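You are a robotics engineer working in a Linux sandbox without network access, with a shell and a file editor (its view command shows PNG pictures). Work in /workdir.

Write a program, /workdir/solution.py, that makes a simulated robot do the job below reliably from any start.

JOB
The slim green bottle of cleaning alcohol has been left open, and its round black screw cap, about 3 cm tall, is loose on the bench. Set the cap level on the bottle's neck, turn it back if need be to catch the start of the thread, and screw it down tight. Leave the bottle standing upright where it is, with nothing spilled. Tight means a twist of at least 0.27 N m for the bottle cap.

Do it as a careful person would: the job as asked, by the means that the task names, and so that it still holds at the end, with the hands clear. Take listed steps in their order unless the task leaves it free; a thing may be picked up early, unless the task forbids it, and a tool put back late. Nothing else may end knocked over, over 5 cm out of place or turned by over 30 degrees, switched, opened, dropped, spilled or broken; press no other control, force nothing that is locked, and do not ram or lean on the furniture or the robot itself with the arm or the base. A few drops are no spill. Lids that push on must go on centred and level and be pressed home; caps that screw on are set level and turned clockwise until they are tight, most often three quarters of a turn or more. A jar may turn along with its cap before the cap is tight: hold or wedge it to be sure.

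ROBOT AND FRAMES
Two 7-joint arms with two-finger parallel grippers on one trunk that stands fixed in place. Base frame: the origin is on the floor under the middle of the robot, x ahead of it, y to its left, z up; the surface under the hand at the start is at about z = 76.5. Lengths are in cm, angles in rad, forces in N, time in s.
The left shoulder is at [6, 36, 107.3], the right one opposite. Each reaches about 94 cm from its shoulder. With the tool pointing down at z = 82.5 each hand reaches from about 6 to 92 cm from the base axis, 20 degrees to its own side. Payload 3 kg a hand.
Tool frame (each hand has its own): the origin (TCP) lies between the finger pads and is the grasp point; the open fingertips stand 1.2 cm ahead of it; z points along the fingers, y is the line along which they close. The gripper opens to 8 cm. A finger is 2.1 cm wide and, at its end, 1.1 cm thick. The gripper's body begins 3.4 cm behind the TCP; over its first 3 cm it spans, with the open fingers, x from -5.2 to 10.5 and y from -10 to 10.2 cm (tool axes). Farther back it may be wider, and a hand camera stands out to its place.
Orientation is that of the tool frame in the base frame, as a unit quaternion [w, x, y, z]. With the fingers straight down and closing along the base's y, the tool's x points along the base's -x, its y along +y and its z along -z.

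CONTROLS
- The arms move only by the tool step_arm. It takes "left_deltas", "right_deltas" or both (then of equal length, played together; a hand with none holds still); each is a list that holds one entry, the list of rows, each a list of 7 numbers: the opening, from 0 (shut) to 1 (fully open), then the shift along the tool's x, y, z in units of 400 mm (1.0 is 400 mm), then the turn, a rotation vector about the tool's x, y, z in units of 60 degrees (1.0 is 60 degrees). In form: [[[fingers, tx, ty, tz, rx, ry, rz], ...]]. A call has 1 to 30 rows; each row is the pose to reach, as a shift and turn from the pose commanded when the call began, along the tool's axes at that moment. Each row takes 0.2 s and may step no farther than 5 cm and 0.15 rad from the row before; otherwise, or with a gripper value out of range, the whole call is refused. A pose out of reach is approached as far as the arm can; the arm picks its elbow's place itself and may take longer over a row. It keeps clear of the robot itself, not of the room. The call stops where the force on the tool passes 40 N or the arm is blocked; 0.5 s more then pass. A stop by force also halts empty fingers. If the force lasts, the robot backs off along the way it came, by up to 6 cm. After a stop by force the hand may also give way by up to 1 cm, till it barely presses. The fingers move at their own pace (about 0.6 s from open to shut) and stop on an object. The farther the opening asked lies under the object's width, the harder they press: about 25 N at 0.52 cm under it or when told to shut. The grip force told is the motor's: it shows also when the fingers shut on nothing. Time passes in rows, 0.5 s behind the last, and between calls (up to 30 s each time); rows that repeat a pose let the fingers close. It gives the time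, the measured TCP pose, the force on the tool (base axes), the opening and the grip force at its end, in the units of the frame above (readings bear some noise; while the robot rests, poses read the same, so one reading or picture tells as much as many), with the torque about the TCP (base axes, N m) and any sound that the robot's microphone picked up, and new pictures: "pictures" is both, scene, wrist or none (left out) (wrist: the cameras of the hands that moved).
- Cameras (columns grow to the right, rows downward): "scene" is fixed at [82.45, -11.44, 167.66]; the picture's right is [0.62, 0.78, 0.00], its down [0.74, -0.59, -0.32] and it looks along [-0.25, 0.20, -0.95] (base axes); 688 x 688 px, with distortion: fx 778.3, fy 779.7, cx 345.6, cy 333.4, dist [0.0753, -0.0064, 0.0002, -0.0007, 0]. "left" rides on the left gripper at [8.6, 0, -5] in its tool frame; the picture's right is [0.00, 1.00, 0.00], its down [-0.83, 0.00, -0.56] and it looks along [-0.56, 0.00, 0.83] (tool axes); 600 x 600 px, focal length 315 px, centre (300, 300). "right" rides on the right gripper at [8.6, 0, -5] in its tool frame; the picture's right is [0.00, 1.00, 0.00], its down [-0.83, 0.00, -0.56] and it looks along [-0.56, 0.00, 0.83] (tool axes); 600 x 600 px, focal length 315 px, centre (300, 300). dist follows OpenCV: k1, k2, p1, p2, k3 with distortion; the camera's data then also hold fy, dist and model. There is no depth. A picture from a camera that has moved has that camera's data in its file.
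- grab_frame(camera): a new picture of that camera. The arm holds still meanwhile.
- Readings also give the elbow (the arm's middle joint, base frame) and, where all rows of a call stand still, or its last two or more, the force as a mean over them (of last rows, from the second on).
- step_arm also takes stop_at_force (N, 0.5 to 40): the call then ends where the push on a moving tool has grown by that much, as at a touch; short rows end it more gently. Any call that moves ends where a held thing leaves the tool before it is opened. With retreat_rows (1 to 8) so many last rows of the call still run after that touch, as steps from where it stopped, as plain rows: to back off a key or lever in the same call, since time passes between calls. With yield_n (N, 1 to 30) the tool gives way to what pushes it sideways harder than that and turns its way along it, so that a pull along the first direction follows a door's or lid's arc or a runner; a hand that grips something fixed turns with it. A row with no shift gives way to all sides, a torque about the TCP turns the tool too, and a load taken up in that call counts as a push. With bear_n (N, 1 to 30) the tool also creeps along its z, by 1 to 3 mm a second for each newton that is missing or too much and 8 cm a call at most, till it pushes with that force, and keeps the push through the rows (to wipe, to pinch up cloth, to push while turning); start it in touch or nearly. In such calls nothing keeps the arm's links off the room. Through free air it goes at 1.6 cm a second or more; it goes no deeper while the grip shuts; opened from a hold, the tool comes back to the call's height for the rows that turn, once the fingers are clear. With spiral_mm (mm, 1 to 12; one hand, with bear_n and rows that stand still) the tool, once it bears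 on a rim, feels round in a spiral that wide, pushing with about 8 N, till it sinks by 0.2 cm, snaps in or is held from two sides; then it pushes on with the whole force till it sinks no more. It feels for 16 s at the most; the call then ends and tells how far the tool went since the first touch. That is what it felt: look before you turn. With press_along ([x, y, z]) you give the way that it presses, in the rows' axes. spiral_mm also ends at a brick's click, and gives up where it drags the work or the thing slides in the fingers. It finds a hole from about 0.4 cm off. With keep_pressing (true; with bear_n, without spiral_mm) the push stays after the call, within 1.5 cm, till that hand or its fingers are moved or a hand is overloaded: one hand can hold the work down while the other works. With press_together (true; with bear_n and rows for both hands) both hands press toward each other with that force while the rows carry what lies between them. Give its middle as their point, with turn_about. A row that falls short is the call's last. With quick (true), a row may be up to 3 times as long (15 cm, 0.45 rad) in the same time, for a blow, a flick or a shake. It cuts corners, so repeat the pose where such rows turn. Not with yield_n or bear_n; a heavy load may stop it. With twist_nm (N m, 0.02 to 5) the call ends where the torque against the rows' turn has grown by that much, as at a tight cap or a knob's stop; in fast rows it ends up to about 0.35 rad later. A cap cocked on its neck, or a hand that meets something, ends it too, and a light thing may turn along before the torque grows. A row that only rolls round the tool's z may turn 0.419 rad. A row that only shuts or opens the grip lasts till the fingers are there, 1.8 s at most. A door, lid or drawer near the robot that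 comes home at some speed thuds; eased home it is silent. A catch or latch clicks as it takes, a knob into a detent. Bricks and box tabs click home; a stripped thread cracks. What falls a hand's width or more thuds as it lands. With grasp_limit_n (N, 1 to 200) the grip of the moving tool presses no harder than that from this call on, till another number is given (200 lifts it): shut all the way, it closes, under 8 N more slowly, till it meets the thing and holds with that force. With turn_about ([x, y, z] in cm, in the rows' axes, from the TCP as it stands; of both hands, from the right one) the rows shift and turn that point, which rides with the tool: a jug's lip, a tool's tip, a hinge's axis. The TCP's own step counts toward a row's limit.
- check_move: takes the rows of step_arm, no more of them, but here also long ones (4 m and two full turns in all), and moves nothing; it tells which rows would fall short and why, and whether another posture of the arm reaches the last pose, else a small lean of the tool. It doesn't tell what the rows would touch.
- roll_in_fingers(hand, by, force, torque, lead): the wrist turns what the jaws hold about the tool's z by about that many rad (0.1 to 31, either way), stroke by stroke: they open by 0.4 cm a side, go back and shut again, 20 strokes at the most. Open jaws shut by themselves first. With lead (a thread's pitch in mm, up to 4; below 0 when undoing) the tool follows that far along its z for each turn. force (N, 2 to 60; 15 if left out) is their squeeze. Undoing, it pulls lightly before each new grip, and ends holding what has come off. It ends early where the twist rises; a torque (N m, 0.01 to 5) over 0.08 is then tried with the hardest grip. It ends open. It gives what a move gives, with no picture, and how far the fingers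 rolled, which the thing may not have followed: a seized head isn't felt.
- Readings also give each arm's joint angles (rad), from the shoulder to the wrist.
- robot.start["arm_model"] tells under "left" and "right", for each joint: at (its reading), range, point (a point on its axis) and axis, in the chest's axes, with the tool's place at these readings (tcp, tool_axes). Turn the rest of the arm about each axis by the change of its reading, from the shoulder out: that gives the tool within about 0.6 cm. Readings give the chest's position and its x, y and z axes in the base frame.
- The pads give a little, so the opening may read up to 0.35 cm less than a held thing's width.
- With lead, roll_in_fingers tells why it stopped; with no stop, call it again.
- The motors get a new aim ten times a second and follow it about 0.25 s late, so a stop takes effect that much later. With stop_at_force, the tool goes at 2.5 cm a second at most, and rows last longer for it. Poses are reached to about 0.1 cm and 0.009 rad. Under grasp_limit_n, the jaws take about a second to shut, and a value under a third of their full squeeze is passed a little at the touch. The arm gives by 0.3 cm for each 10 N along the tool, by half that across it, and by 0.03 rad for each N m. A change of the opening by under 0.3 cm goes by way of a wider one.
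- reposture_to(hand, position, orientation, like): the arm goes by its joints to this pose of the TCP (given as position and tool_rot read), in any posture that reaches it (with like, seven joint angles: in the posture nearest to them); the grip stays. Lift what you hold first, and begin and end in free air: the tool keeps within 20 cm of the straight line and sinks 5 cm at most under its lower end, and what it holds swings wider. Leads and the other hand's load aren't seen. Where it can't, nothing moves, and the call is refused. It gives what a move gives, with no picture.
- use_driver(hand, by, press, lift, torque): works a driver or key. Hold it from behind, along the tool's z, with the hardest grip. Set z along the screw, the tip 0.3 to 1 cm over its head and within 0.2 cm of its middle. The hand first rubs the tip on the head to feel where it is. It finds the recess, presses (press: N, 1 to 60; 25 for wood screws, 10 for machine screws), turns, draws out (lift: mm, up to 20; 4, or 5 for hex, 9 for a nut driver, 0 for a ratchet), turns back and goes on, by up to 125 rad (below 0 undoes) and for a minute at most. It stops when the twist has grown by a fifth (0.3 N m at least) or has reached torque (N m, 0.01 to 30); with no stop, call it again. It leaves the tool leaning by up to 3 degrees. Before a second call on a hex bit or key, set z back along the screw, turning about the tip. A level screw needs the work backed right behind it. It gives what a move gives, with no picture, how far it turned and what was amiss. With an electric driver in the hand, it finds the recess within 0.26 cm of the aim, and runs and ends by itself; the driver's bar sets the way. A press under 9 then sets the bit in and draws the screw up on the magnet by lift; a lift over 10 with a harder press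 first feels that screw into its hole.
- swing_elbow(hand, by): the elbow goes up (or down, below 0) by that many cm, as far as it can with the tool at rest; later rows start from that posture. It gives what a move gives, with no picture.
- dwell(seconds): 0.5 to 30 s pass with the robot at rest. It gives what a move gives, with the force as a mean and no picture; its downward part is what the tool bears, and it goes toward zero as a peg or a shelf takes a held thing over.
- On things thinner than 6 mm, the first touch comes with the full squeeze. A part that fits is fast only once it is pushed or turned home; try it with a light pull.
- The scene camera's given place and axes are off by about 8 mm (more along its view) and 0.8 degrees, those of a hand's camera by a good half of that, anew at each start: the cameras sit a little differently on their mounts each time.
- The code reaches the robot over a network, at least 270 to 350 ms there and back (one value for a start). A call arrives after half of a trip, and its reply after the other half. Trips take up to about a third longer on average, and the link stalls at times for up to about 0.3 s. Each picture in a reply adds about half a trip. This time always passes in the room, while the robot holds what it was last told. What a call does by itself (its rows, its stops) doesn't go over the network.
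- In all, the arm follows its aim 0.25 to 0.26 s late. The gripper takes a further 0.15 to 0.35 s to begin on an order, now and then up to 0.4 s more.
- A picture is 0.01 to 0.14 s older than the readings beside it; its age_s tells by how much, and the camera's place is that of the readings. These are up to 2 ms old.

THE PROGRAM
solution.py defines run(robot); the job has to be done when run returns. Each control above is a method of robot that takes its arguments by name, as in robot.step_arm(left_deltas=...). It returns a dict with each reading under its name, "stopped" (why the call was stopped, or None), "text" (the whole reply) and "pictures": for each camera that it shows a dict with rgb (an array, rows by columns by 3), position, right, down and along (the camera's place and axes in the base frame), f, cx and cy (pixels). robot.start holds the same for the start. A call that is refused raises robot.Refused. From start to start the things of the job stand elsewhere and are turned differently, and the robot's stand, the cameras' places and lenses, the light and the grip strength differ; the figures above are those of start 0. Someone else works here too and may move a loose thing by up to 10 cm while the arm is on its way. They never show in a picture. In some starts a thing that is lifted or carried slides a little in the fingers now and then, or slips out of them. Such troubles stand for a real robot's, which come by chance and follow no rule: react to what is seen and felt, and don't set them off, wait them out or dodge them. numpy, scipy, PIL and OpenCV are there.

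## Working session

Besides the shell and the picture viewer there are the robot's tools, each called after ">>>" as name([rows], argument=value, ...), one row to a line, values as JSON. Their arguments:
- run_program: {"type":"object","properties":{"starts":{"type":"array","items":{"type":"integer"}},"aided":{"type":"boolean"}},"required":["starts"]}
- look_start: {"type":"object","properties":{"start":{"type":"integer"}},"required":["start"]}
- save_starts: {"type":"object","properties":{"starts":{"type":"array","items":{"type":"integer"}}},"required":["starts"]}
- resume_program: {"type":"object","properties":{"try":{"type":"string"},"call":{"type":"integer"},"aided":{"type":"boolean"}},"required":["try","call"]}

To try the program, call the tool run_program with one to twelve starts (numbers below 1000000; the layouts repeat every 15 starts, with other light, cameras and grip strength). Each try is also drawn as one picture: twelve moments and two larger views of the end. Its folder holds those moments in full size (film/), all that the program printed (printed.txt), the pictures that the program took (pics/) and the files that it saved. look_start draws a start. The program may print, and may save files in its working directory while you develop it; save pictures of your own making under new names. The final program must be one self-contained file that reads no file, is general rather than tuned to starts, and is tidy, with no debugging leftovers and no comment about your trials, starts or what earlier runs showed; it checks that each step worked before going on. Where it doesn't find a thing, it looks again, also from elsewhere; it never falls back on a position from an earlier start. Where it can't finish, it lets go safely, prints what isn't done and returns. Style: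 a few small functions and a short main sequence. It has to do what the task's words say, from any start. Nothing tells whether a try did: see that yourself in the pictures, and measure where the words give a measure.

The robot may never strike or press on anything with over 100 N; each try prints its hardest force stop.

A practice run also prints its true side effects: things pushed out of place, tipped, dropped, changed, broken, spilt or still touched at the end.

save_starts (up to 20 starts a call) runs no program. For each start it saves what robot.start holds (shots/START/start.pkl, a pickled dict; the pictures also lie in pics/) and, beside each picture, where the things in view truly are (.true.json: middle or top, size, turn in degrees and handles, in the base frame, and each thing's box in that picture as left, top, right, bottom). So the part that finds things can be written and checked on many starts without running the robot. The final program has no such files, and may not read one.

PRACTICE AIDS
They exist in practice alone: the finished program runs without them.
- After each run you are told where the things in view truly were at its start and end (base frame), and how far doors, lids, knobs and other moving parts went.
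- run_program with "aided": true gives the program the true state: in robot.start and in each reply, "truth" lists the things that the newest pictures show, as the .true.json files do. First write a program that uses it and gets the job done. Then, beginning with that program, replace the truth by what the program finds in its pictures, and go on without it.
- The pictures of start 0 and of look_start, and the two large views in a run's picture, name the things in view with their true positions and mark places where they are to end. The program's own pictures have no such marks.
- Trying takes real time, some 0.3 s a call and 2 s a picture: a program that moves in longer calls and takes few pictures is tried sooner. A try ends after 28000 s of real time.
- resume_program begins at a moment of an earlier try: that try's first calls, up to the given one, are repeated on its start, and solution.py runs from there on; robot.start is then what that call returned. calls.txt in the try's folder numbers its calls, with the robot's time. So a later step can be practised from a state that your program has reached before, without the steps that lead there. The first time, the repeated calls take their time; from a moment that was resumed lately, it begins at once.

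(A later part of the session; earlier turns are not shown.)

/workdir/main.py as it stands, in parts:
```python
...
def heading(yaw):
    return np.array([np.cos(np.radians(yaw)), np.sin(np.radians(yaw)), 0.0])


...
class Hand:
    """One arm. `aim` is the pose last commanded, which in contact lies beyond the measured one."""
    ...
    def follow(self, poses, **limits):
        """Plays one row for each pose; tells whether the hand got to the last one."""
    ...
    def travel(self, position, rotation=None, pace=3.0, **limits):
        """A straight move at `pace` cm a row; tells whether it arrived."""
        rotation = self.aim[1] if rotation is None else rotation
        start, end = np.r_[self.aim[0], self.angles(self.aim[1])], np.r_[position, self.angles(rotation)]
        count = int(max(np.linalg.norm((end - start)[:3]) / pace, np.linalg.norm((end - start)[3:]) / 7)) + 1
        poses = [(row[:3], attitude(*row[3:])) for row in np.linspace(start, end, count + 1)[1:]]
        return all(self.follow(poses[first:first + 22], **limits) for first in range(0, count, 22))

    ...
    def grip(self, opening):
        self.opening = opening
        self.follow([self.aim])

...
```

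>>> run_program(starts=[6,9], aided=true)

```text
start 6: the program ran to its end; ended at 605 s after 299 calls; force stops 0; side effects: none; picture: runs/037_start6/film.png
truly, at the start (base frame, cm): alcohol bottle middle [76.3, -6.8, 84.0], turned -74.0 degrees; short stand iron plug middle [53.7, -28.0, 80.1], turned 90.0 degrees; iron strip switch middle [53.6, -22.5, 78.1], turned to -12.0 degrees (shut -12.0, open 12.0); spring stand iron plug middle [53.7, -34.0, 80.1], turned 90.0 degrees; worn green sponge middle [66.8, -16.2, 78.0]; tweezers middle [52.9, 27.2, 75.5], turned 76.0 degrees; tweezer leaf middle [53.2, 25.9, 75.4], turned to -0.0 degrees (shut 0.0, open 4.0); spring stand iron cord middle [67.1, -24.8, 78.0]; teal sponge middle [69.7, -8.6, 78.3]; red probe lead middle [55.5, 36.2, 75.3]; bottle cap middle [62.0, 20.0, 76.5], turned -90.0 degrees; driver chip middle [53.3, 38.0, 75.1], turned -50.0 degrees; red test probe middle [59.4, 34.6, 75.5], turned 97.0 degrees; spare led board middle [72.0, -20.1, 79.3], turned -93.0 degrees; short stand iron cord middle [68.1, -26.3, 77.1]; empty bulb housing middle [60.0, 2.8, 76.9], turned 71.0 degrees
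truly, at the end (base frame, cm): alcohol bottle middle [76.3, -6.6, 84.0], turned -74.0 degrees; spring stand iron plug middle [53.7, -34.0, 80.1], turned 90.0 degrees; short stand iron plug middle [53.7, -28.0, 80.1], turned 90.0 degrees; spare bulb diffuser middle [74.5, -28.0, 78.3], turned -90.0 degrees; flux brush middle [69.1, -28.9, 77.0], turned -85.0 degrees; spring stand iron cord middle [67.1, -24.7, 78.0]; thread seal tape spool middle [66.1, 32.0, 76.3], turned -90.0 degrees; faulty led board middle [63.7, 46.2, 77.8], turned -104.0 degrees; short stand iron cord middle [68.1, -26.3, 77.1]; amber screwdriver middle [66.4, 39.3, 75.7], turned -151.0 degrees; faulty led bulb middle [67.5, 45.2, 76.9], turned -104.0 degrees; red test probe middle [59.4, 34.6, 75.5], turned 97.0 degrees; spare led board middle [72.0, -20.1, 79.3], turned -93.0 degrees; bridge rectifier middle [66.2, 26.0, 75.2], turned -98.0 degrees; red probe lead middle [55.5, 36.2, 75.3]; spare led bulb middle [75.9, -20.3, 78.4], turned -93.0 degrees
truly, parts that move: iron strip switch turns from -12 (shut) to 12 (open) degrees: -12 at the start, -12 to -12 on the way, -12 at the end; tweezer leaf turns from 0 (shut) to 4 (open) degrees: -0 at the start, -0 to -0 on the way, -0 at the end; spring stand iron heat wheel turns from 0 (shut) to 270 (open) degrees: 162 at the start, 162 to 162 on the way, 162 at the end; short stand iron heat wheel turns from 0 (shut) to 270 (open) degrees: 162 at the start, 162 to 162 on the way, 162 at the end; pump release button slides from 0 (shut) to 3 (open) mm: -0 at the start, -0 to -0 on the way, -0 at the end; pump plunger slides from 0 (shut) to 40 (open) mm: 38 at the start, 38 to 38 on the way, 38 at the end; multimeter dial turns from 0 (shut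) to 345 (open) degrees: 345 at the start, 345 to 345 on the way, 345 at the end; multimeter power button slides from 0 (shut) to 2 (open) mm: -0 at the start, -0 to -0 on the way, -0 at the end
Trouble: the bottle is no longer where it was.
Trouble: the cap is no longer where it was.
Trouble: the bottle is no longer where it was.
Trouble: the capped bottle is not where it was.
The cap is on and tight, with a twist of 0.37 N m.
cap dark [62.  20.  76.3] up | TRUE [62.0, 20.0, 76.5] y-90.0 t0 | G [-166.   -5.] | STOP z78.0 | put -5 | cap dark [58.5 22.4 76.2] up | TRUE [58.5, 22.4, 76.5] y-85.0 t0 | open -0.05 | G [-165.  -35.] | STOP z76.9 | put -35 | TRUE [58.5, 22.5, 76.5] y-87.0 t0 | open -0.07 | G [-164.  -35.] | taps 10 [-0.04  0.1 ] | turn 150 | turn 109 maxF 5

start 9: the program ran to its end; ended at 633 s after 299 calls; force stops 0; side effects: none; picture: runs/037_start9/film.png
truly, at the start (base frame, cm): alcohol bottle middle [81.6, -9.2, 84.0], turned -90.0 degrees; short stand iron plug middle [58.7, -28.0, 80.1], turned 90.0 degrees; spring stand iron plug middle [58.7, -34.0, 80.1], turned 90.0 degrees; iron strip switch middle [58.6, -22.5, 78.1], turned to -12.0 degrees (shut -12.0, open 12.0); spring stand iron cord middle [72.1, -24.8, 78.0]; worn green sponge middle [71.8, -16.2, 78.0]; short stand iron cord middle [73.1, -26.3, 77.1]; flux brush middle [74.1, -28.9, 77.0], turned -85.0 degrees; tweezers middle [57.9, 27.2, 75.5], turned 76.0 degrees; tweezer leaf middle [58.2, 25.9, 75.4], turned to -0.0 degrees (shut 0.0, open 4.0); spare led board middle [77.0, -20.1, 79.3], turned -93.0 degrees; red probe lead middle [60.5, 36.2, 75.3]; driver chip middle [58.3, 38.0, 75.1], turned -50.0 degrees; spare bulb diffuser middle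 [79.5, -28.0, 78.3], turned -90.0 degrees; teal sponge middle [74.7, -8.6, 78.3]; red test probe middle [64.4, 34.6, 75.5], turned 97.0 degrees
truly, at the end (base frame, cm): alcohol bottle middle [81.6, -9.2, 84.0], turned -91.0 degrees; spring stand iron plug middle [58.7, -34.0, 80.1], turned 90.0 degrees; short stand iron plug middle [58.7, -28.0, 80.1], turned 90.0 degrees; faulty led board middle [68.7, 46.2, 77.8], turned -104.0 degrees; thread seal tape spool middle [71.1, 32.0, 76.3], turned -90.0 degrees; amber screwdriver middle [71.4, 39.3, 75.7], turned -151.0 degrees; red test probe middle [64.4, 34.6, 75.5], turned 97.0 degrees; spring stand iron cord middle [72.1, -24.8, 78.0]; flux brush middle [74.1, -28.9, 77.0], turned -85.0 degrees; faulty led bulb middle [72.5, 45.2, 76.9], turned -104.0 degrees; red probe lead middle [60.5, 36.2, 75.3]; short stand iron cord middle [73.1, -26.3, 77.1]; spare bulb diffuser middle [79.5, -28.0, 78.3], turned -90.0 degrees; driver chip middle [58.3, 38.0, 75.1], turned -50.0 degrees; iron strip switch middle [58.6, -22.5, 78.1], turned to -12.0 degrees (shut -12.0, open 12.0); black probe lead middle [64.7, 46.9, 75.4]
truly, parts that move: iron strip switch turns from -12 (shut) to 12 (open) degrees: -12 at the start, -12 to -12 on the way, -12 at the end; tweezer leaf turns from 0 (shut) to 4 (open) degrees: -0 at the start, -0 to -0 on the way, -0 at the end; spring stand iron heat wheel turns from 0 (shut) to 270 (open) degrees: 162 at the start, 162 to 162 on the way, 162 at the end; short stand iron heat wheel turns from 0 (shut) to 270 (open) degrees: 162 at the start, 162 to 162 on the way, 162 at the end; pump release button slides from 0 (shut) to 3 (open) mm: -0 at the start, -0 to -0 on the way, -0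 at the end; pump plunger slides from 0 (shut) to 40 (open) mm: 38 at the start, 38 to 38 on the way, 38 at the end; multimeter dial turns from 0 (shut) to 345 (open) degrees: 345 at the start, 345 to 345 on the way, 345 at the end
Trouble: the bottle is no longer where it was.
Trouble: the cap is no longer where it was.
Trouble: the bottle is no longer where it was.
Trouble: the capped bottle is not where it was.
The cap is on and tight, with a twist of 0.38 N m.
cap dark [67.  20.  76.3] up | TRUE [67.0, 20.0, 76.5] y-90.0 t0 | G [-164.   -5.] | STOP z77.9 | put -5 | cap dark [63.4 22.5 76.3] up | TRUE [63.5, 22.5, 76.5] y-88.0 t0 | open -0.02 | G [-163.  -35.] | STOP z77.3 | put -35 | cap dark [63.5 22.6 76.3] up | TRUE [63.5, 22.6, 76.5] y-89.0 t0 | open -0.05 | G [-163.  -35.] | taps 10 [-0.02  0.07] | turn 150 | turn 109 maxF 6
```

```bash
cd /workdir && cat main.py tail.py > solution.py; python -c "import solution"
```

```text
(no output)
```

>>> run_program(starts=[3,5,8,18])

```text
start 3: the program ran to its end; ended at 261 s after 137 calls; force stops 0; side effects: none; picture: runs/038_start3/film.png
truly, at the start (base frame, cm): alcohol bottle middle [76.8, -1.8, 84.0], turned -109.0 degrees; short stand iron plug middle [53.7, -23.0, 80.1], turned 90.0 degrees; iron strip switch middle [53.6, -17.5, 78.1], turned to -12.0 degrees (shut -12.0, open 12.0); spring stand iron plug middle [53.7, -29.0, 80.1], turned 90.0 degrees; worn green sponge middle [66.8, -11.2, 78.0]; spring stand iron cord middle [67.1, -19.8, 78.0]; spare led board middle [72.0, -15.1, 79.3], turned -93.0 degrees; short stand iron cord middle [68.1, -21.3, 77.1]; teal sponge middle [69.7, -3.6, 78.3]; flux brush middle [69.1, -23.9, 77.0], turned -85.0 degrees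; spare led bulb middle [75.9, -15.3, 78.4], turned -93.0 degrees; spare bulb diffuser middle [74.5, -23.0, 78.3], turned -90.0 degrees; empty bulb housing middle [60.0, 7.8, 76.9], turned 71.0 degrees; broken plug shell middle [78.5, -9.3, 77.0], turned -40.0 degrees; tweezers middle [52.9, 32.2, 75.5], turned 76.0 degrees; tweezer leaf middle [53.1, 30.9, 75.4], turned to -0.0 degrees (shut 0.0, open 4.0)
truly, at the end (base frame, cm): alcohol bottle middle [76.8, -2.4, 84.0], turned -105.0 degrees; spring stand iron plug middle [53.7, -29.0, 80.1], turned 90.0 degrees; thread seal tape spool middle [66.1, 37.0, 76.3], turned -90.0 degrees; short stand iron plug middle [53.7, -23.0, 80.1], turned 90.0 degrees; amber screwdriver middle [66.4, 44.3, 75.7], turned -151.0 degrees; bridge rectifier middle [66.2, 31.0, 75.2], turned -98.0 degrees; red test probe middle [59.4, 39.6, 75.5], turned 97.0 degrees; spare bulb diffuser middle [74.5, -23.0, 78.3], turned -90.0 degrees; flux brush middle [69.1, -23.9, 77.0], turned -85.0 degrees; faulty led board middle [63.7, 51.2, 77.8], turned -104.0 degrees; spring stand iron cord middle [67.1, -19.7, 78.0]; short stand iron cord middle [68.1, -21.3, 77.1]; faulty led bulb middle [67.5, 50.2, 76.9], turned -104.0 degrees; multimeter dial middle [82.3, 24.6, 79.8], turned to 345.0 degrees (shut 0.0, open 345.0); red probe lead middle [55.5, 41.2, 75.3]; multimeter power button middle [85.8, 27.3, 80.2], slid to -0.0 (shut 0.0, open 0.2)
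truly, parts that move: iron strip switch turns from -12 (shut) to 12 (open) degrees: -12 at the start, -12 to -12 on the way, -12 at the end; tweezer leaf turns from 0 (shut) to 4 (open) degrees: -0 at the start, -0 to -0 on the way, -0 at the end; spring stand iron heat wheel turns from 0 (shut) to 270 (open) degrees: 162 at the start, 162 to 162 on the way, 162 at the end; multimeter dial turns from 0 (shut) to 345 (open) degrees: 345 at the start, 345 to 345 on the way, 345 at the end; pump release button slides from 0 (shut) to 3 (open) mm: -0 at the start, -0 to -0 on the way, -0 at the end; pump plunger slides from 0 (shut) to 40 (open) mm: 38 at the start, 38 to 38 on the way, 38 at the end; short stand iron heat wheel turns from 0 (shut) to 270 (open) degrees: 162 at the start, 162 to 162 on the way, 162 at the end; multimeter power button slides from 0 (shut) to 2 (open) mm: -0 at the start, -0 to -0 on the way, -0 at the end
The cap is on and tight, with a twist of 0.40 N m.
cap dark [62.  24.9 76.3] up | open -0.06 | G [-161.  -35.] | taps 13 [0.03 0.05] | turn 150 | turn 115 maxF 4

start 5: the program ran to its end; ended at 246 s after 135 calls; force stops 0; side effects: none; picture: runs/038_start5/film.png
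truly, at the start (base frame, cm): alcohol bottle middle [76.2, -8.1, 84.0], turned 98.0 degrees; short stand iron plug middle [53.7, -28.0, 80.1], turned 90.0 degrees; spring stand iron plug middle [53.7, -34.0, 80.1], turned 90.0 degrees; iron strip switch middle [53.6, -22.5, 78.1], turned to -12.0 degrees (shut -12.0, open 12.0); bottle cap middle [62.0, 20.0, 76.5], turned -90.0 degrees; tweezer leaf middle [53.2, 25.9, 75.4], turned to -0.0 degrees (shut 0.0, open 4.0); tweezers middle [52.9, 27.2, 75.5], turned 76.0 degrees; spring stand iron cord middle [67.1, -24.8, 78.0]; worn green sponge middle [66.8, -16.2, 78.0]; desoldering pump middle [65.7, 12.5, 76.3], turned -173.0 degrees; short stand iron cord middle [68.1, -26.3, 77.1]; spare led board middle [72.0, -20.1, 79.3], turned -93.0 degrees; pump release button middle [69.6, 12.9, 77.5], slid to -0.0 (shut 0.0, open 0.3); empty bulb housing middle [60.0, 2.8, 76.9], turned 71.0 degrees; flux brush middle [69.1, -28.9, 77.0], turned -85.0 degrees; bridge rectifier middle [66.2, 26.0, 75.2], turned -98.0 degrees
truly, at the end (base frame, cm): alcohol bottle middle [76.2, -8.2, 84.0], turned 98.0 degrees; spring stand iron plug middle [53.7, -34.0, 80.1], turned 90.0 degrees; short stand iron plug middle [53.7, -28.0, 80.1], turned 90.0 degrees; spare bulb diffuser middle [74.5, -28.0, 78.3], turned -90.0 degrees; flux brush middle [69.1, -28.9, 77.0], turned -85.0 degrees; spring stand iron cord middle [67.1, -24.8, 78.0]; thread seal tape spool middle [66.1, 32.0, 76.3], turned -90.0 degrees; faulty led board middle [63.7, 46.2, 77.8], turned -104.0 degrees; short stand iron cord middle [68.1, -26.3, 77.1]; amber screwdriver middle [66.4, 39.3, 75.7], turned -151.0 degrees; faulty led bulb middle [67.5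, 45.2, 76.9], turned -104.0 degrees; red test probe middle [59.4, 34.6, 75.5], turned 97.0 degrees; spare led board middle [72.0, -20.1, 79.3], turned -93.0 degrees; bottle cap middle [76.2, -8.2, 91.4], turned -29.0 degrees; bridge rectifier middle [66.2, 26.0, 75.2], turned -98.0 degrees; red probe lead middle [55.5, 36.2, 75.3]
truly, parts that move: iron strip switch turns from -12 (shut) to 12 (open) degrees: -12 at the start, -12 to -12 on the way, -12 at the end; tweezer leaf turns from 0 (shut) to 4 (open) degrees: -0 at the start, -0 to -0 on the way, -0 at the end; pump release button slides from 0 (shut) to 3 (open) mm: -0 at the start, -0 to -0 on the way, -0 at the end; spring stand iron heat wheel turns from 0 (shut) to 270 (open) degrees: 162 at the start, 162 to 162 on the way, 162 at the end; short stand iron heat wheel turns from 0 (shut) to 270 (open) degrees: 162 at the start, 162 to 162 on the way, 162 at the end; pump plunger slides from 0 (shut) to 40 (open) mm: 38 at the start, 38 to 38 on the way, 38 at the end; multimeter dial turns from 0 (shut) to 345 (open) degrees: 345 at the start, 345 to 345 on the way, 345 at the end; multimeter power button slides from 0 (shut) to 2 (open) mm: -0 at the start, -0 to -0 on the way, -0 at the end
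The cap is on and tight, with a twist of 0.38 N m.
cap dark [62.  20.  76.4] up | open 0.03 | G [-166.  -35.] | taps 12 [-0.03 -0.17] | turn 150 | turn 112 maxF 6

start 8: the program ran to its end; ended at 661 s after 291 calls; force stops 0; side effects: none; picture: runs/038_start8/film.png
truly, at the start (base frame, cm): alcohol bottle middle [81.8, -2.7, 84.0], turned -164.0 degrees; short stand iron plug middle [58.7, -23.0, 80.1], turned 90.0 degrees; iron strip switch middle [58.6, -17.5, 78.1], turned to -12.0 degrees (shut -12.0, open 12.0); spring stand iron plug middle [58.7, -29.0, 80.1], turned 90.0 degrees; tweezers middle [57.9, 32.2, 75.5], turned 76.0 degrees; tweezer leaf middle [58.2, 30.9, 75.4], turned to -0.0 degrees (shut 0.0, open 4.0); bottle cap middle [67.0, 25.0, 76.5], turned -90.0 degrees; empty bulb housing middle [65.0, 7.8, 76.9], turned 71.0 degrees; desoldering pump middle [70.7, 17.5, 76.3], turned -173.0 degrees; worn green sponge middle [71.8, -11.2, 78.0]; spring stand iron cord middle [72.1, -19.8, 78.0]; pump release button middle [74.6, 17.9, 77.5], slid to -0.0 (shut 0.0, open 0.3); red probe lead middle [60.5, 41.2, 75.3]; red test probe middle [64.4, 39.6, 75.5], turned 97.0 degrees
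truly, at the end (base frame, cm): alcohol bottle middle [82.1, -2.4, 84.0], turned -154.0 degrees; spring stand iron plug middle [58.7, -29.0, 80.1], turned 90.0 degrees; short stand iron plug middle [58.7, -23.0, 80.1], turned 90.0 degrees; thread seal tape spool middle [71.1, 37.0, 76.3], turned -90.0 degrees; red test probe middle [64.4, 39.6, 75.5], turned 97.0 degrees; amber screwdriver middle [71.4, 44.3, 75.7], turned -151.0 degrees; bridge rectifier middle [71.2, 31.0, 75.2], turned -98.0 degrees; red probe lead middle [60.5, 41.2, 75.3]; tweezer leaf middle [58.2, 30.9, 75.4], turned to -0.0 degrees (shut 0.0, open 4.0); tweezers middle [57.9, 32.2, 75.5], turned 76.0 degrees; faulty led board middle [68.7, 51.2, 77.8], turned -104.0 degrees; flux brush middle [74.1, -23.9, 77.0], turned -85.0 degrees; driver chip middle [58.3, 43.0, 75.1], turned -50.0 degrees; spring stand iron cord middle [72.1, -19.8, 78.0]; faulty led bulb middle [72.5, 50.2, 76.9], turned -104.0 degrees; short stand iron cord middle [73.1, -21.3, 77.1]
truly, parts that move: iron strip switch turns from -12 (shut) to 12 (open) degrees: -12 at the start, -12 to -12 on the way, -12 at the end; tweezer leaf turns from 0 (shut) to 4 (open) degrees: -0 at the start, -0 to -0 on the way, -0 at the end; pump release button slides from 0 (shut) to 3 (open) mm: -0 at the start, -0 to -0 on the way, -0 at the end; spring stand iron heat wheel turns from 0 (shut) to 270 (open) degrees: 162 at the start, 162 to 162 on the way, 162 at the end; pump plunger slides from 0 (shut) to 40 (open) mm: 38 at the start, 38 to 38 on the way, 38 at the end; short stand iron heat wheel turns from 0 (shut) to 270 (open) degrees: 162 at the start, 162 to 162 on the way, 162 at the end; multimeter dial turns from 0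 (shut) to 345 (open) degrees: 345 at the start, 345 to 345 on the way, 345 at the end; multimeter power button slides from 0 (shut) to 2 (open) mm: -0 at the start, -0 to -0 on the way, -0 at the end
Trouble: the left hand was stopped.
Trouble: the left hand was stopped.
The cap is on and tight, with a twist of 0.38 N m.
cap dark [67.  25.  76.4] up | open -0.04 | G [-160.  -35.] | STOP t94.7 [73. 11. 97.] the held thing left th | put -35 | cap new [70.1 20.1 76.3] up | G [ 96. -25.] | STOP t239.8 [67. 25. 80.] the held thing left th | put -25 | cap dark [69.8 25.7 76.1] [0.96 0.27] | open 0.29 | G [-164.   15.] | STOP z77.7 | put -52 | cap dark [66.7 24.9 76.4] up | open 0.00 | G [-160.  -35.] | STOP t398.1 [67. 25. 97.] the held thing left th | put -35 | cap dark [66.2 25.  76.4] up | open -0.02 | G [-160.  -35.] | taps 7 [-0.07 -0.02] | turn 150 | turn 115 maxF 3

start 18: the program ran to its end; ended at 258 s after 133 calls; force stops 0; side effects: none; picture: runs/038_start18/film.png
truly, at the start (base frame, cm): alcohol bottle middle [76.8, -1.8, 84.0], turned -109.0 degrees; short stand iron plug middle [53.7, -23.0, 80.1], turned 90.0 degrees; spring stand iron plug middle [53.7, -29.0, 80.1], turned 90.0 degrees; iron strip switch middle [53.6, -17.5, 78.1], turned to -12.0 degrees (shut -12.0, open 12.0); spring stand iron cord middle [67.1, -19.8, 78.0]; worn green sponge middle [66.8, -11.2, 78.0]; spare led board middle [72.0, -15.1, 79.3], turned -93.0 degrees; short stand iron cord middle [68.1, -21.3, 77.1]; flux brush middle [69.1, -23.9, 77.0], turned -85.0 degrees; spare bulb diffuser middle [74.5, -23.0, 78.3], turned -90.0 degrees; spare led bulb middle [75.9, -15.3, 78.4], turned -93.0 degrees; bottle cap middle [62.0, 25.0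, 76.5], turned -90.0 degrees; tweezer leaf middle [53.2, 30.9, 75.4], turned to -0.0 degrees (shut 0.0, open 4.0); tweezers middle [52.9, 32.2, 75.5], turned 76.0 degrees; thread seal tape spool middle [66.1, 37.0, 76.3], turned -90.0 degrees; red test probe middle [59.4, 39.6, 75.5], turned 97.0 degrees
truly, at the end (base frame, cm): alcohol bottle middle [77.1, -2.1, 84.0], turned -109.0 degrees; spring stand iron plug middle [53.7, -29.0, 80.1], turned 90.0 degrees; thread seal tape spool middle [66.1, 37.0, 76.3], turned -90.0 degrees; short stand iron plug middle [53.7, -23.0, 80.1], turned 90.0 degrees; amber screwdriver middle [66.4, 44.3, 75.7], turned -151.0 degrees; bridge rectifier middle [66.2, 31.0, 75.2], turned -98.0 degrees; red test probe middle [59.4, 39.6, 75.5], turned 97.0 degrees; spare bulb diffuser middle [74.5, -23.0, 78.3], turned -90.0 degrees; flux brush middle [69.1, -23.9, 77.0], turned -85.0 degrees; faulty led bulb middle [67.5, 50.2, 76.9], turned -104.0 degrees; spring stand iron cord middle [67.1, -19.7, 78.0]; short stand iron cord middle [68.1, -21.3, 77.1]; multimeter dial middle [82.4, 24.6, 79.8], turned to 345.0 degrees (shut 0.0, open 345.0); red probe lead middle [55.5, 41.2, 75.3]; multimeter power button middle [85.8, 27.3, 80.2], slid to -0.0 (shut 0.0, open 0.2); tweezer leaf middle [53.2, 30.9, 75.4], turned to -0.0 degrees (shut 0.0, open 4.0)
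truly, parts that move: iron strip switch turns from -12 (shut) to 12 (open) degrees: -12 at the start, -12 to -12 on the way, -12 at the end; tweezer leaf turns from 0 (shut) to 4 (open) degrees: -0 at the start, -0 to -0 on the way, -0 at the end; spring stand iron heat wheel turns from 0 (shut) to 270 (open) degrees: 162 at the start, 162 to 162 on the way, 162 at the end; short stand iron heat wheel turns from 0 (shut) to 270 (open) degrees: 162 at the start, 162 to 162 on the way, 162 at the end; multimeter dial turns from 0 (shut) to 345 (open) degrees: 345 at the start, 345 to 345 on the way, 345 at the end; multimeter power button slides from 0 (shut) to 2 (open) mm: -0 at the start, -0 to -0 on the way, -0 at the end; pump release button slides from 0 (shut) to 3 (open) mm: -0 at the start, -0 to -0 on the way, -0 at the end; pump plunger slides from 0 (shut) to 40 (open) mm: 38 at the start, 38 to 38 on the way, 38 at the end
The cap is on and tight, with a twist of 0.37 N m.
cap dark [62.  24.9 76.3] up | open -0.05 | G [-161.  -35.] | taps 10 [ 0.07 -0.09] | turn 150 | turn 112 maxF 6
```

```bash
cd /workdir && f=runs/038_start3/log.txt; grep -E 'fit_bottle' $f; n=$(grep -n 'w5.0' $f | head -1 | cut -d: -f1); sed -n "$((n-3)),+22p" $f | sed -E 's/J\[[^]]*\]//' | cut -c1-150; echo ...; tail -22 $f | sed -E 's/J\[[^]]*\]//' | cut -c1-150
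```

```text
## fit_bottle [76.76 -1.86 91.56] 1.49
## fit_bottle [76.73 -1.84 91.43] 2.06
## fit_bottle [76.75 -1.85 90.08] 1.73
## fit_bottle [76.73 -1.84 91.43] 2.06
## fit_bottle [76.73 -1.84 90.06] 1.73
## fit_bottle_from_above [76.79 -1.82  2.05] 1.55
## fit_bottle [76.75 -1.81 91.46] 1.99
## fit_bottle [76.87 -1.8  91.46] 2.66
## fit_bottle [77.07 -2.4  91.1 ] 2.61
118.8 l [76.8  -1.74 92.79] [-200.  -35.   -0.] w2.39 g28.5 F[ 0.2   0.18 -0.17] T[-0.02  0.01  0.  ]  oF[-0.5, 0.2, 0.5]  
120.3 l [76.81 -1.75 92.55] [-200.  -35.   -0.] w2.39 g29.4 F[-0.49 -0.15 -0.18] T[0.01 0.   0.02]  oF[-0.2, -0.2, 0.0]  
121.7 l [76.79 -1.76 92.37] [-200.  -35.   -0.] w2.39 g28.7 F[0.32 0.07 2.34] T[ 0.   -0.02  0.  ]  oF[0.3, 0.7, -0.7]  
123.2 l [76.79 -1.75 92.27] [-200.  -35.   -0.] w5.0 g0.2 F[-0.12  0.    0.75] T[ 0.   -0.01 -0.02]  oF[-0.3, -0.4, 0.5]  
124.7 l [76.79 -1.71 99.19] [-200.  -35.   -0.] w5.0 g0.1 F[ 0.8 -0.1  0. ] T[-0.01 -0.02  0.  ]  oF[0.1, 0.3, 0.1]  
## look right
127.0 r [ 68.48 -14.4   98.77] [57. 45.  0.] w7.98 g0.1 F[ 0.2 -0.7 -1.7] T[ 0.   -0.01  0.04]  oF[0.4, -0.4, -0.8]  
130.1 r [ 65.93 -35.95 107.25] [-0.  0. -0.] w7.98 g0.1 F[ 0.3 -0.8 -0.9] T[ 0.   -0.03  0.  ]  oF[-0.3, 0.3, 0.2]  
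132.1 l [ 65.8   -3.19 100.09] [-173.  -50.    0.] w5.79 g0.1 F[-0.3  0.  -0.2] T[-0.01  0.02  0.03]  oF[-0.2, -0.7, -0.4]  
134.3 l [65.95 -3.08 95.48] [-173.  -90.   -0.] w5.79 g0.0 F[ 0.2  0.7 -0.2] T[-0.01  0.    0.01]  oF[-0.3, -0.3, -0.3]  
135.9 l [69.91 -2.66 86.56] [-173.  -90.   -0.] w5.79 g0.0 F[0.2 0.  0.5] T[ 0.05  0.02 -0.02]  oF[-0.4, -0.2, 0.2]  
## look left
## fit_bottle [76.87 -1.8  91.46] 2.66
140.8 l [76.84 -1.77 86.41] [-173.  -90.   -0.] w5.79 g0.0 F[0.  0.2 0.4] T[ 0.   -0.01  0.03]  oF[-0.1, 0.3, 0.1]  
142.3 l [76.88 -1.81 86.58] [-173.  -90.   -0.] w5.79 g0.0 F[-0.24  0.04 -0.01] T[0.   0.   0.03]  oF[-0.9, 0.3, 0.1]  
143.8 l [76.87 -1.8  86.57] [-173.  -90.   -0.] w4.03 g29.1 F[-0.15  0.03 -0.17] T[ 0.    0.   -0.01]  oF[0.5, 0.0, 0.0]  
144.9 l [76.87 -1.8  86.57] [-173.  -90.   -0.] w4.03 g28.6 F[0.   0.09 0.01] T[-0.04  0.    0.04]  oF[-0.4, 0.4, 0.7]  
148.0 r [ 71.35  -4.43 103.5 ] [29. -0.  0.] w4.4 g0.1 F[ 0.2  0.1 -1.1] T[0.01 0.03 0.03]  oF[-0.8, -0.7, 0.2]  
149.6 r [76.86 -1.7  96.56] [29.  0.  0.] w4.4 g0.1 F[ 0.2 -0.5 -0.1] T[ 0.01  0.05 -0.04]  oF[-0.6, -0.2, 0.9]  
152.2 r [76.88 -1.78 92.56] [29.  0.  0.] w4.4 g0.0 F[ 0.4  0.8 -0.3] T[ 0.    0.03 -0.03]  oF[-0.8, -0.7, -1.1]  
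153.6 r [76.91 -1.8  92.41] [29.  0.  0.] w4.4 g0.2 F[-0.01  0.36  0.07] T[-0.02 -0.03  0.  ]  oF[0.6, -0.1, -0.7]  
155.5 r [76.87 -1.79 92.45] [29.  0.  0.] w2.38 g28.8 F[ 0.24 -0.46  1.46] T[ 0.04  0.01 -0.03]  oF[-1.6, 0.3, 0.0]  
157.2 r [76.87 -1.79 92.44] [19.  0.  0.] w2.38 g29.2 F[ 0.7 -1.1  2.1] T[-0.05  0.02  0.  ]  oF[-0.7, 1.3, 0.1]  
...
225.9 r [76.86 -1.82 92.49] [27.  0.  0.] w2.4 g29.3 F[-0.6  0.5  3.1] T[-0.01  0.06  0.25]  oF[0.6, -0.6, -1.1]  
227.5 r [76.85 -1.81 92.48] [24.  0.  0.] w2.4 g29.3 F[ 1.1 -0.4  3. ] T[-0.02  0.04  0.27]  oF[0.2, 0.5, 0.3]  
229.2 r [76.84 -1.8  92.48] [21.  0. -0.] w2.4 g28.6 F[ 0.8 -0.3  2.4] T[0.   0.04 0.32]  oF[0.3, 0.4, 0.0]  
230.8 r [76.84 -1.8  92.47] [18.  0. -0.] w2.4 g29.4 F[0.3 0.1 2.5] T[-0.01  0.02  0.38]  oF[-0.6, 0.2, -0.2]  
232.6 r [76.85 -1.82 92.47] [15.  0.  0.] w2.4 g29.7 F[0.  0.1 2. ] T[0.06 0.   0.43]  oF[-0.2, -0.3, -0.1]  
234.5 r [76.88 -1.83 92.34] [14.  0.  0.] w3.79 g0.0 F[-0.07  0.11  1.77] T[-0.02 -0.02  0.  ]  oF[0.1, 0.8, 0.3]  
235.9 r [76.86 -1.83 92.49] [29.  0.  0.] w3.79 g0.0 F[0.1 0.  0.4] T[ 0.04 -0.03 -0.01]  oF[-0.1, 0.8, -0.2]  
## twists -2 4 5 -1 0 -2 1 2 1 19 25 27 32 38 43
## turn_cap 115
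237.3 r [76.85 -1.8  92.48] [29.  0.  0.] w4.41 g0.1 F[0.02 0.04 0.3 ] T[ 0.   -0.02 -0.02]  oF[-0.9, 0.1, 0.0]  
238.8 r [ 74.15  -3.18 100.43] [29.  0.  0.] w4.41 g0.0 F[ 0.8 -0.2 -1. ] T[-0.02  0.    0.  ]  oF[0.7, -0.1, -0.5]  
239.8 r [ 74.16  -3.13 100.45] [29.  0.  0.] w4.41 g0.0 F[-0.21 -0.04 -0.16] T[ 0.01 -0.01 -0.02]  oF[-0.1, -0.3, 0.2]  
243.1 r [ 65.95 -36.02 107.2 ] [0. 0. 0.] w4.41 g0.1 F[ 0.3 -0.8 -0.3] T[ 0.03 -0.02  0.02]  oF[-0.1, -1.4, -0.3]  
244.3 l [76.89 -1.8  86.57] [-173.  -90.   -0.] w4.03 g29.1 F[-0.1   0.3   0.25] T[0.04 0.02 0.01]  oF[0.1, 0.0, 0.2]  
246.2 l [76.89 -1.81 86.58] [-173.  -90.   -0.] w4.6 g0.2 F[ 0.27  0.04 -0.24] T[0.   0.02 0.02]  oF[0.1, 0.2, 0.1]  
247.7 l [76.89 -1.8  86.58] [-173.  -90.   -0.] w5.83 g0.0 F[0.05 0.1  0.05] T[-0.04  0.01 -0.03]  oF[-0.1, -0.1, -0.5]  
249.7 l [68.91 -2.63 86.64] [-173.  -90.   -0.] w5.83 g0.0 F[ 0.1 -1.4 -0.2] T[0.   0.01 0.02]  oF[-0.9, -0.1, -0.6]  
## look left
## fit_bottle [77.07 -2.4  91.1 ] 2.61
253.1 l [68.96 -2.74 99.06] [-173.  -90.   -0.] w5.83 g0.1 F[ 0.  -0.3  0.9] T[ 0.    0.   -0.01]  oF[0.4, -0.3, 0.8]  
258.4 l [ 66.69  27.65 105.68] [-37. -19.   0.] w5.83 g0.1 F[-0.4  0.4  0. ] T[-0.01  0.03  0.01]  oF[0.0, -0.3, -0.3]  
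260.5 l [ 66.14  35.98 107.35] [-0.  0.  0.] w5.83 g0.0 F[-0.2 -0.2 -0.5] T[0.   0.01 0.03]  oF[0.4, 0.1, -0.1]  
```

```bash
cd /workdir && tail -9 runs/038_start3/calls.txt; cat > x4.py <<'EOF'

def run(robot):
    left=Hand(robot,'left'); left.opening=0
    def T(tag,n=1):
        for _ in range(n):
            r=robot.grab_frame(camera='left')
            print(tag,r.get('t'),[(o['centre'],o['yaw'],o.get('tilt')) for o in r['truth'] if o['name']=='alcohol bottle'])
    T('held')
    left.grip(4.6); T('4.6',3)
    left.grip(5.8); T('5.8',3)
    left.travel(left.aim[0] - 8 * heading(7), pace=1.5); T('out',2)
EOF
cat main.py x4.py > solution.py
```

```text
129 243.1 s step_arm
130 244.3 s step_arm
131 246.2 s step_arm
132 247.7 s step_arm
133 249.7 s step_arm
134 250.1 s grab_frame
135 253.1 s step_arm
136 258.4 s step_arm
137 260.5 s step_arm
```

>>> resume_program(try="038_start3", call=130, aided=true)

```text
start 3: the program ran to its end; ended at 253 s after 12 calls; force stops 0; side effects: none; picture: runs/039_start3/film.png
truly, at the start (base frame, cm): alcohol bottle middle [76.8, -1.8, 84.0], turned -109.0 degrees; short stand iron plug middle [53.7, -23.0, 80.1], turned 90.0 degrees; iron strip switch middle [53.6, -17.5, 78.1], turned to -12.0 degrees (shut -12.0, open 12.0); spring stand iron plug middle [53.7, -29.0, 80.1], turned 90.0 degrees; worn green sponge middle [66.8, -11.2, 78.0]; spring stand iron cord middle [67.1, -19.8, 78.0]; spare led board middle [72.0, -15.1, 79.3], turned -93.0 degrees; short stand iron cord middle [68.1, -21.3, 77.1]; teal sponge middle [69.7, -3.6, 78.3]; flux brush middle [69.1, -23.9, 77.0], turned -85.0 degrees; spare led bulb middle [75.9, -15.3, 78.4], turned -93.0 degrees; spare bulb diffuser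 middle [74.5, -23.0, 78.3], turned -90.0 degrees; empty bulb housing middle [60.0, 7.8, 76.9], turned 71.0 degrees; broken plug shell middle [78.5, -9.3, 77.0], turned -40.0 degrees; tweezers middle [52.9, 32.2, 75.5], turned 76.0 degrees; tweezer leaf middle [53.1, 30.9, 75.4], turned to -0.0 degrees (shut 0.0, open 4.0)
truly, at the end (base frame, cm): alcohol bottle middle [76.8, -1.5, 84.0], turned -110.0 degrees; teal sponge middle [69.7, -3.6, 78.3]; bottle cap middle [76.8, -1.5, 91.4], turned -29.0 degrees; worn green sponge middle [66.8, -11.2, 78.0]; spare led board middle [72.0, -15.1, 79.3], turned -93.0 degrees; broken plug shell middle [78.5, -9.3, 77.0], turned -40.0 degrees; spare led bulb middle [75.9, -15.3, 78.4], turned -93.0 degrees; empty bulb housing middle [60.0, 7.8, 76.9], turned 71.0 degrees; broken charger shell middle [83.0, 0.2, 77.1], turned -70.0 degrees; spring stand iron cord middle [67.1, -19.7, 78.0]; memory chip middle [77.1, 10.4, 75.1], turned -80.0 degrees; short stand iron heat wheel middle [82.4, 10.8, 83.3], turned to 162.0 degrees (shut 0.0, open 270.0); short stand iron cord middle [68.1, -21.3, 77.1]; spring stand iron heat wheel middle [89.8, 2.6, 87.8], turned to 162.0 degrees (shut 0.0, open 270.0); short stand soldering iron middle [87.7, 10.3, 81.5], turned 175.0 degrees; scrap circuit board middle [88.4, -6.8, 77.2], turned -145.0 degrees
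truly, parts that move: iron strip switch turns from -12 (shut) to 12 (open) degrees: -12 at the start, -12 to -12 on the way, -12 at the end; tweezer leaf turns from 0 (shut) to 4 (open) degrees: -0 at the start, -0 to -0 on the way, -0 at the end; spring stand iron heat wheel turns from 0 (shut) to 270 (open) degrees: 162 at the start, 162 to 162 on the way, 162 at the end; multimeter dial turns from 0 (shut) to 345 (open) degrees: 345 at the start, 345 to 345 on the way, 345 at the end; pump release button slides from 0 (shut) to 3 (open) mm: -0 at the start, -0 to -0 on the way, -0 at the end; pump plunger slides from 0 (shut) to 40 (open) mm: 38 at the start, 38 to 38 on the way, 38 at the end; short stand iron heat wheel turns from 0 (shut) to 270 (open) degrees: 162 at the start, 162 to 162 on the way, 162 at the end
held None [([76.8, -1.8, 84.0], -110.0, 0)]
4.6 None [([76.8, -1.5, 84.0], -111.0, 0)]
4.6 None [([76.8, -1.5, 84.0], -110.0, 0)]
4.6 None [([76.8, -1.5, 84.0], -110.0, 0)]
5.8 None [([76.8, -1.5, 84.0], -110.0, 0)]
5.8 None [([76.8, -1.5, 84.0], -110.0, 0)]
5.8 None [([76.8, -1.5, 84.0], -110.0, 0)]
out None [([76.8, -1.5, 84.0], -110.0, 0)]
out None [([76.8, -1.5, 84.0], -110.0, 0)]
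```

```bash
cd /workdir && cat > x4.py <<'EOF'

def run(robot):
    left=Hand(robot,'left'); left.opening=0
    def T():
        r=robot.grab_frame(camera='left')
        o=[o for o in r['truth'] if o['name']=='alcohol bottle'][0]
        return np.array([*o['centre'][:2],o['yaw'],o.get('tilt') or 0])
    def a(): left.grip(4.6); left.grip(5.8)
    def b(): left.grip(3.9); left.grip(4.4); left.grip(5.8)
    def c(): left.follow([left.aim]*5,grasp_limit_n=2); left.grip(4.6); left.grip(5.8); left.follow([left.aim],grasp_limit_n=200)
    def d():
        for w in (3.6,4.0,4.4,4.8,5.8): left.grip(w)
    for f in (a,b,c,d):
        out=[]
        for i in range(5):
            left.grip(0); p=T(); f(); out.append((T()-p).round(1).tolist())
        print(f.__name__,out)
EOF
cat main.py x4.py > solution.py
```

```text
(no output)
```

>>> resume_program(try="038_start3", call=130, aided=true)

```text
start 3: the program ran to its end; ended at 412 s after 130 calls; force stops 0; side effects: iron cord is still touched; picture: runs/040_start3/film.png
truly, at the start (base frame, cm): alcohol bottle middle [76.8, -1.8, 84.0], turned -109.0 degrees; short stand iron plug middle [53.7, -23.0, 80.1], turned 90.0 degrees; iron strip switch middle [53.6, -17.5, 78.1], turned to -12.0 degrees (shut -12.0, open 12.0); spring stand iron plug middle [53.7, -29.0, 80.1], turned 90.0 degrees; worn green sponge middle [66.8, -11.2, 78.0]; spring stand iron cord middle [67.1, -19.8, 78.0]; spare led board middle [72.0, -15.1, 79.3], turned -93.0 degrees; short stand iron cord middle [68.1, -21.3, 77.1]; teal sponge middle [69.7, -3.6, 78.3]; flux brush middle [69.1, -23.9, 77.0], turned -85.0 degrees; spare led bulb middle [75.9, -15.3, 78.4], turned -93.0 degrees; spare bulb diffuser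 middle [74.5, -23.0, 78.3], turned -90.0 degrees; empty bulb housing middle [60.0, 7.8, 76.9], turned 71.0 degrees; broken plug shell middle [78.5, -9.3, 77.0], turned -40.0 degrees; tweezers middle [52.9, 32.2, 75.5], turned 76.0 degrees; tweezer leaf middle [53.1, 30.9, 75.4], turned to -0.0 degrees (shut 0.0, open 4.0)
truly, at the end (base frame, cm): alcohol bottle middle [76.6, -1.8, 84.0], turned -98.0 degrees; bottle cap middle [76.6, -1.8, 91.4], turned -17.0 degrees; teal sponge middle [69.7, -3.6, 78.3]; broken charger shell middle [83.0, 0.2, 77.1], turned -70.0 degrees; broken plug shell middle [78.5, -9.3, 77.0], turned -40.0 degrees; spring stand iron heat wheel middle [89.8, 2.6, 87.8], turned to 162.0 degrees (shut 0.0, open 270.0); short stand iron heat wheel middle [82.4, 10.8, 83.3], turned to 162.0 degrees (shut 0.0, open 270.0); spare led bulb middle [75.9, -15.3, 78.4], turned -93.0 degrees; short stand soldering iron middle [87.7, 10.3, 81.5], turned 175.0 degrees; scrap circuit board middle [88.4, -6.8, 77.2], turned -145.0 degrees; spare led board middle [72.0, -15.1, 79.3], turned -93.0 degrees; worn green sponge middle [66.8, -11.2, 78.0]; spring stand soldering iron middle [94.2, 3.8, 84.7], turned -164.0 degrees; memory chip middle [77.1, 10.4, 75.1], turned -80.0 degrees; spare iron tip middle [88.2, 10.9, 76.5], turned -95.0 degrees; spare iron tip middle [89.3, 10.9, 76.5], turned -93.0 degrees
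truly, parts that move: iron strip switch turns from -12 (shut) to 12 (open) degrees: -12 at the start, -12 to -12 on the way, -12 at the end; tweezer leaf turns from 0 (shut) to 4 (open) degrees: -0 at the start, -0 to -0 on the way, -0 at the end; spring stand iron heat wheel turns from 0 (shut) to 270 (open) degrees: 162 at the start, 162 to 162 on the way, 162 at the end; short stand iron heat wheel turns from 0 (shut) to 270 (open) degrees: 162 at the start, 162 to 162 on the way, 162 at the end
a [[0.0, 0.3, -1.0, 0.0], [0.0, 0.8, 2.0, 1.0], [-0.1, 0.2, 1.0, -1.0], [-0.1, 0.9, 0.0, 0.0], [0.0, 0.0, 0.0, -1.0]]
b [[0.0, 0.0, 0.0, 0.0], [0.0, 0.0, 0.0, 0.0], [-0.1, 0.0, 1.0, 0.0], [-0.1, 0.0, 0.0, 0.0], [0.0, 0.0, 0.0, 0.0]]
c [[0.0, 0.0, 1.0, 0.0], [0.0, 0.0, 0.0, 0.0], [0.0, 0.0, 0.0, -1.0], [0.1, -0.2, 0.0, -1.0], [0.0, -0.7, 3.0, 0.0]]
d [[0.0, 0.0, 1.0, -1.0], [0.0, 0.0, 0.0, 0.0], [0.0, -1.0, 0.0, 2.0], [-0.1, 0.0, 0.0, -1.0], [0.0, 0.0, 0.0, 0.0]]
```

```bash
cd /workdir && cat > x4.py <<'EOF'

def run(robot):
    left=Hand(robot,'left'); left.opening=0
    def T():
        r=robot.grab_frame(camera='left')
        o=[o for o in r['truth'] if o['name']=='alcohol bottle'][0]
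        return np.array([*o['centre'][:2],o['yaw'],o.get('tilt') or 0])
    for ws in ((3.9,4.4,5.8),(3.85,4.2,4.55,5.8)):
        out=[]
        for i in range(12):
            left.grip(0); p=T(); s=[]
            for w in ws:
                left.grip(w)
                if w>4: s.append('%.1f'%(T()-p)[1])
            out.append('/'.join(s))
        print(ws,out)
EOF
cat main.py x4.py > solution.py
```

```text
(no output)
```

>>> resume_program(try="038_start3", call=130, aided=true)

```text
start 3: the program ran to its end; ended at 467 s after 192 calls; force stops 0; side effects: iron cord is still touched; picture: runs/041_start3/film.png
truly, at the start (base frame, cm): alcohol bottle middle [76.8, -1.8, 84.0], turned -109.0 degrees; short stand iron plug middle [53.7, -23.0, 80.1], turned 90.0 degrees; iron strip switch middle [53.6, -17.5, 78.1], turned to -12.0 degrees (shut -12.0, open 12.0); spring stand iron plug middle [53.7, -29.0, 80.1], turned 90.0 degrees; worn green sponge middle [66.8, -11.2, 78.0]; spring stand iron cord middle [67.1, -19.8, 78.0]; spare led board middle [72.0, -15.1, 79.3], turned -93.0 degrees; short stand iron cord middle [68.1, -21.3, 77.1]; teal sponge middle [69.7, -3.6, 78.3]; flux brush middle [69.1, -23.9, 77.0], turned -85.0 degrees; spare led bulb middle [75.9, -15.3, 78.4], turned -93.0 degrees; spare bulb diffuser middle [74.5, -23.0, 78.3], turned -90.0 degrees; empty bulb housing middle [60.0, 7.8, 76.9], turned 71.0 degrees; broken plug shell middle [78.5, -9.3, 77.0], turned -40.0 degrees; tweezers middle [52.9, 32.2, 75.5], turned 76.0 degrees; tweezer leaf middle [53.1, 30.9, 75.4], turned to -0.0 degrees (shut 0.0, open 4.0)
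truly, at the end (base frame, cm): alcohol bottle middle [77.1, -1.8, 84.0], turned -99.0 degrees; bottle cap middle [77.1, -1.8, 91.4], turned -18.0 degrees; teal sponge middle [69.7, -3.6, 78.3]; broken charger shell middle [83.0, 0.2, 77.1], turned -70.0 degrees; broken plug shell middle [78.5, -9.3, 77.0], turned -40.0 degrees; spring stand iron heat wheel middle [89.8, 2.6, 87.8], turned to 162.0 degrees (shut 0.0, open 270.0); short stand iron heat wheel middle [82.4, 10.8, 83.3], turned to 162.0 degrees (shut 0.0, open 270.0); spare led bulb middle [75.9, -15.3, 78.4], turned -93.0 degrees; short stand soldering iron middle [87.7, 10.3, 81.5], turned 175.0 degrees; scrap circuit board middle [88.4, -6.8, 77.2], turned -145.0 degrees; spare led board middle [72.0, -15.1, 79.3], turned -93.0 degrees; worn green sponge middle [66.8, -11.2, 78.0]; spring stand soldering iron middle [94.2, 3.8, 84.7], turned -164.0 degrees; memory chip middle [77.1, 10.4, 75.1], turned -80.0 degrees; spare iron tip middle [88.2, 10.9, 76.5], turned -95.0 degrees; spare iron tip middle [89.3, 10.9, 76.5], turned -93.0 degrees
truly, parts that move: iron strip switch turns from -12 (shut) to 12 (open) degrees: -12 at the start, -12 to -12 on the way, -12 at the end; tweezer leaf turns from 0 (shut) to 4 (open) degrees: -0 at the start, -0 to -0 on the way, -0 at the end; spring stand iron heat wheel turns from 0 (shut) to 270 (open) degrees: 162 at the start, 162 to 162 on the way, 162 at the end; short stand iron heat wheel turns from 0 (shut) to 270 (open) degrees: 162 at the start, 162 to 162 on the way, 162 at the end
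(3.9, 4.4, 5.8) ['0.2/0.2', '0.0/0.7', '0.1/0.8', '0.1/0.8', '0.1/0.8', '0.2/0.9', '0.0/0.0', '0.0/0.0', '0.0/0.0', '0.0/0.0', '0.0/0.0', '0.0/0.0']
(3.85, 4.2, 4.55, 5.8) ['0.0/0.0/0.0', '0.0/0.0/0.0', '0.1/0.1/0.1', '0.1/0.1/0.1', '0.1/0.1/0.1', '0.1/0.1/0.1', '0.1/0.1/0.1', '0.1/0.1/0.1', '0.0/0.0/0.0', '0.0/0.0/0.0', '0.0/0.0/0.0', '0.0/0.0/0.0']
```

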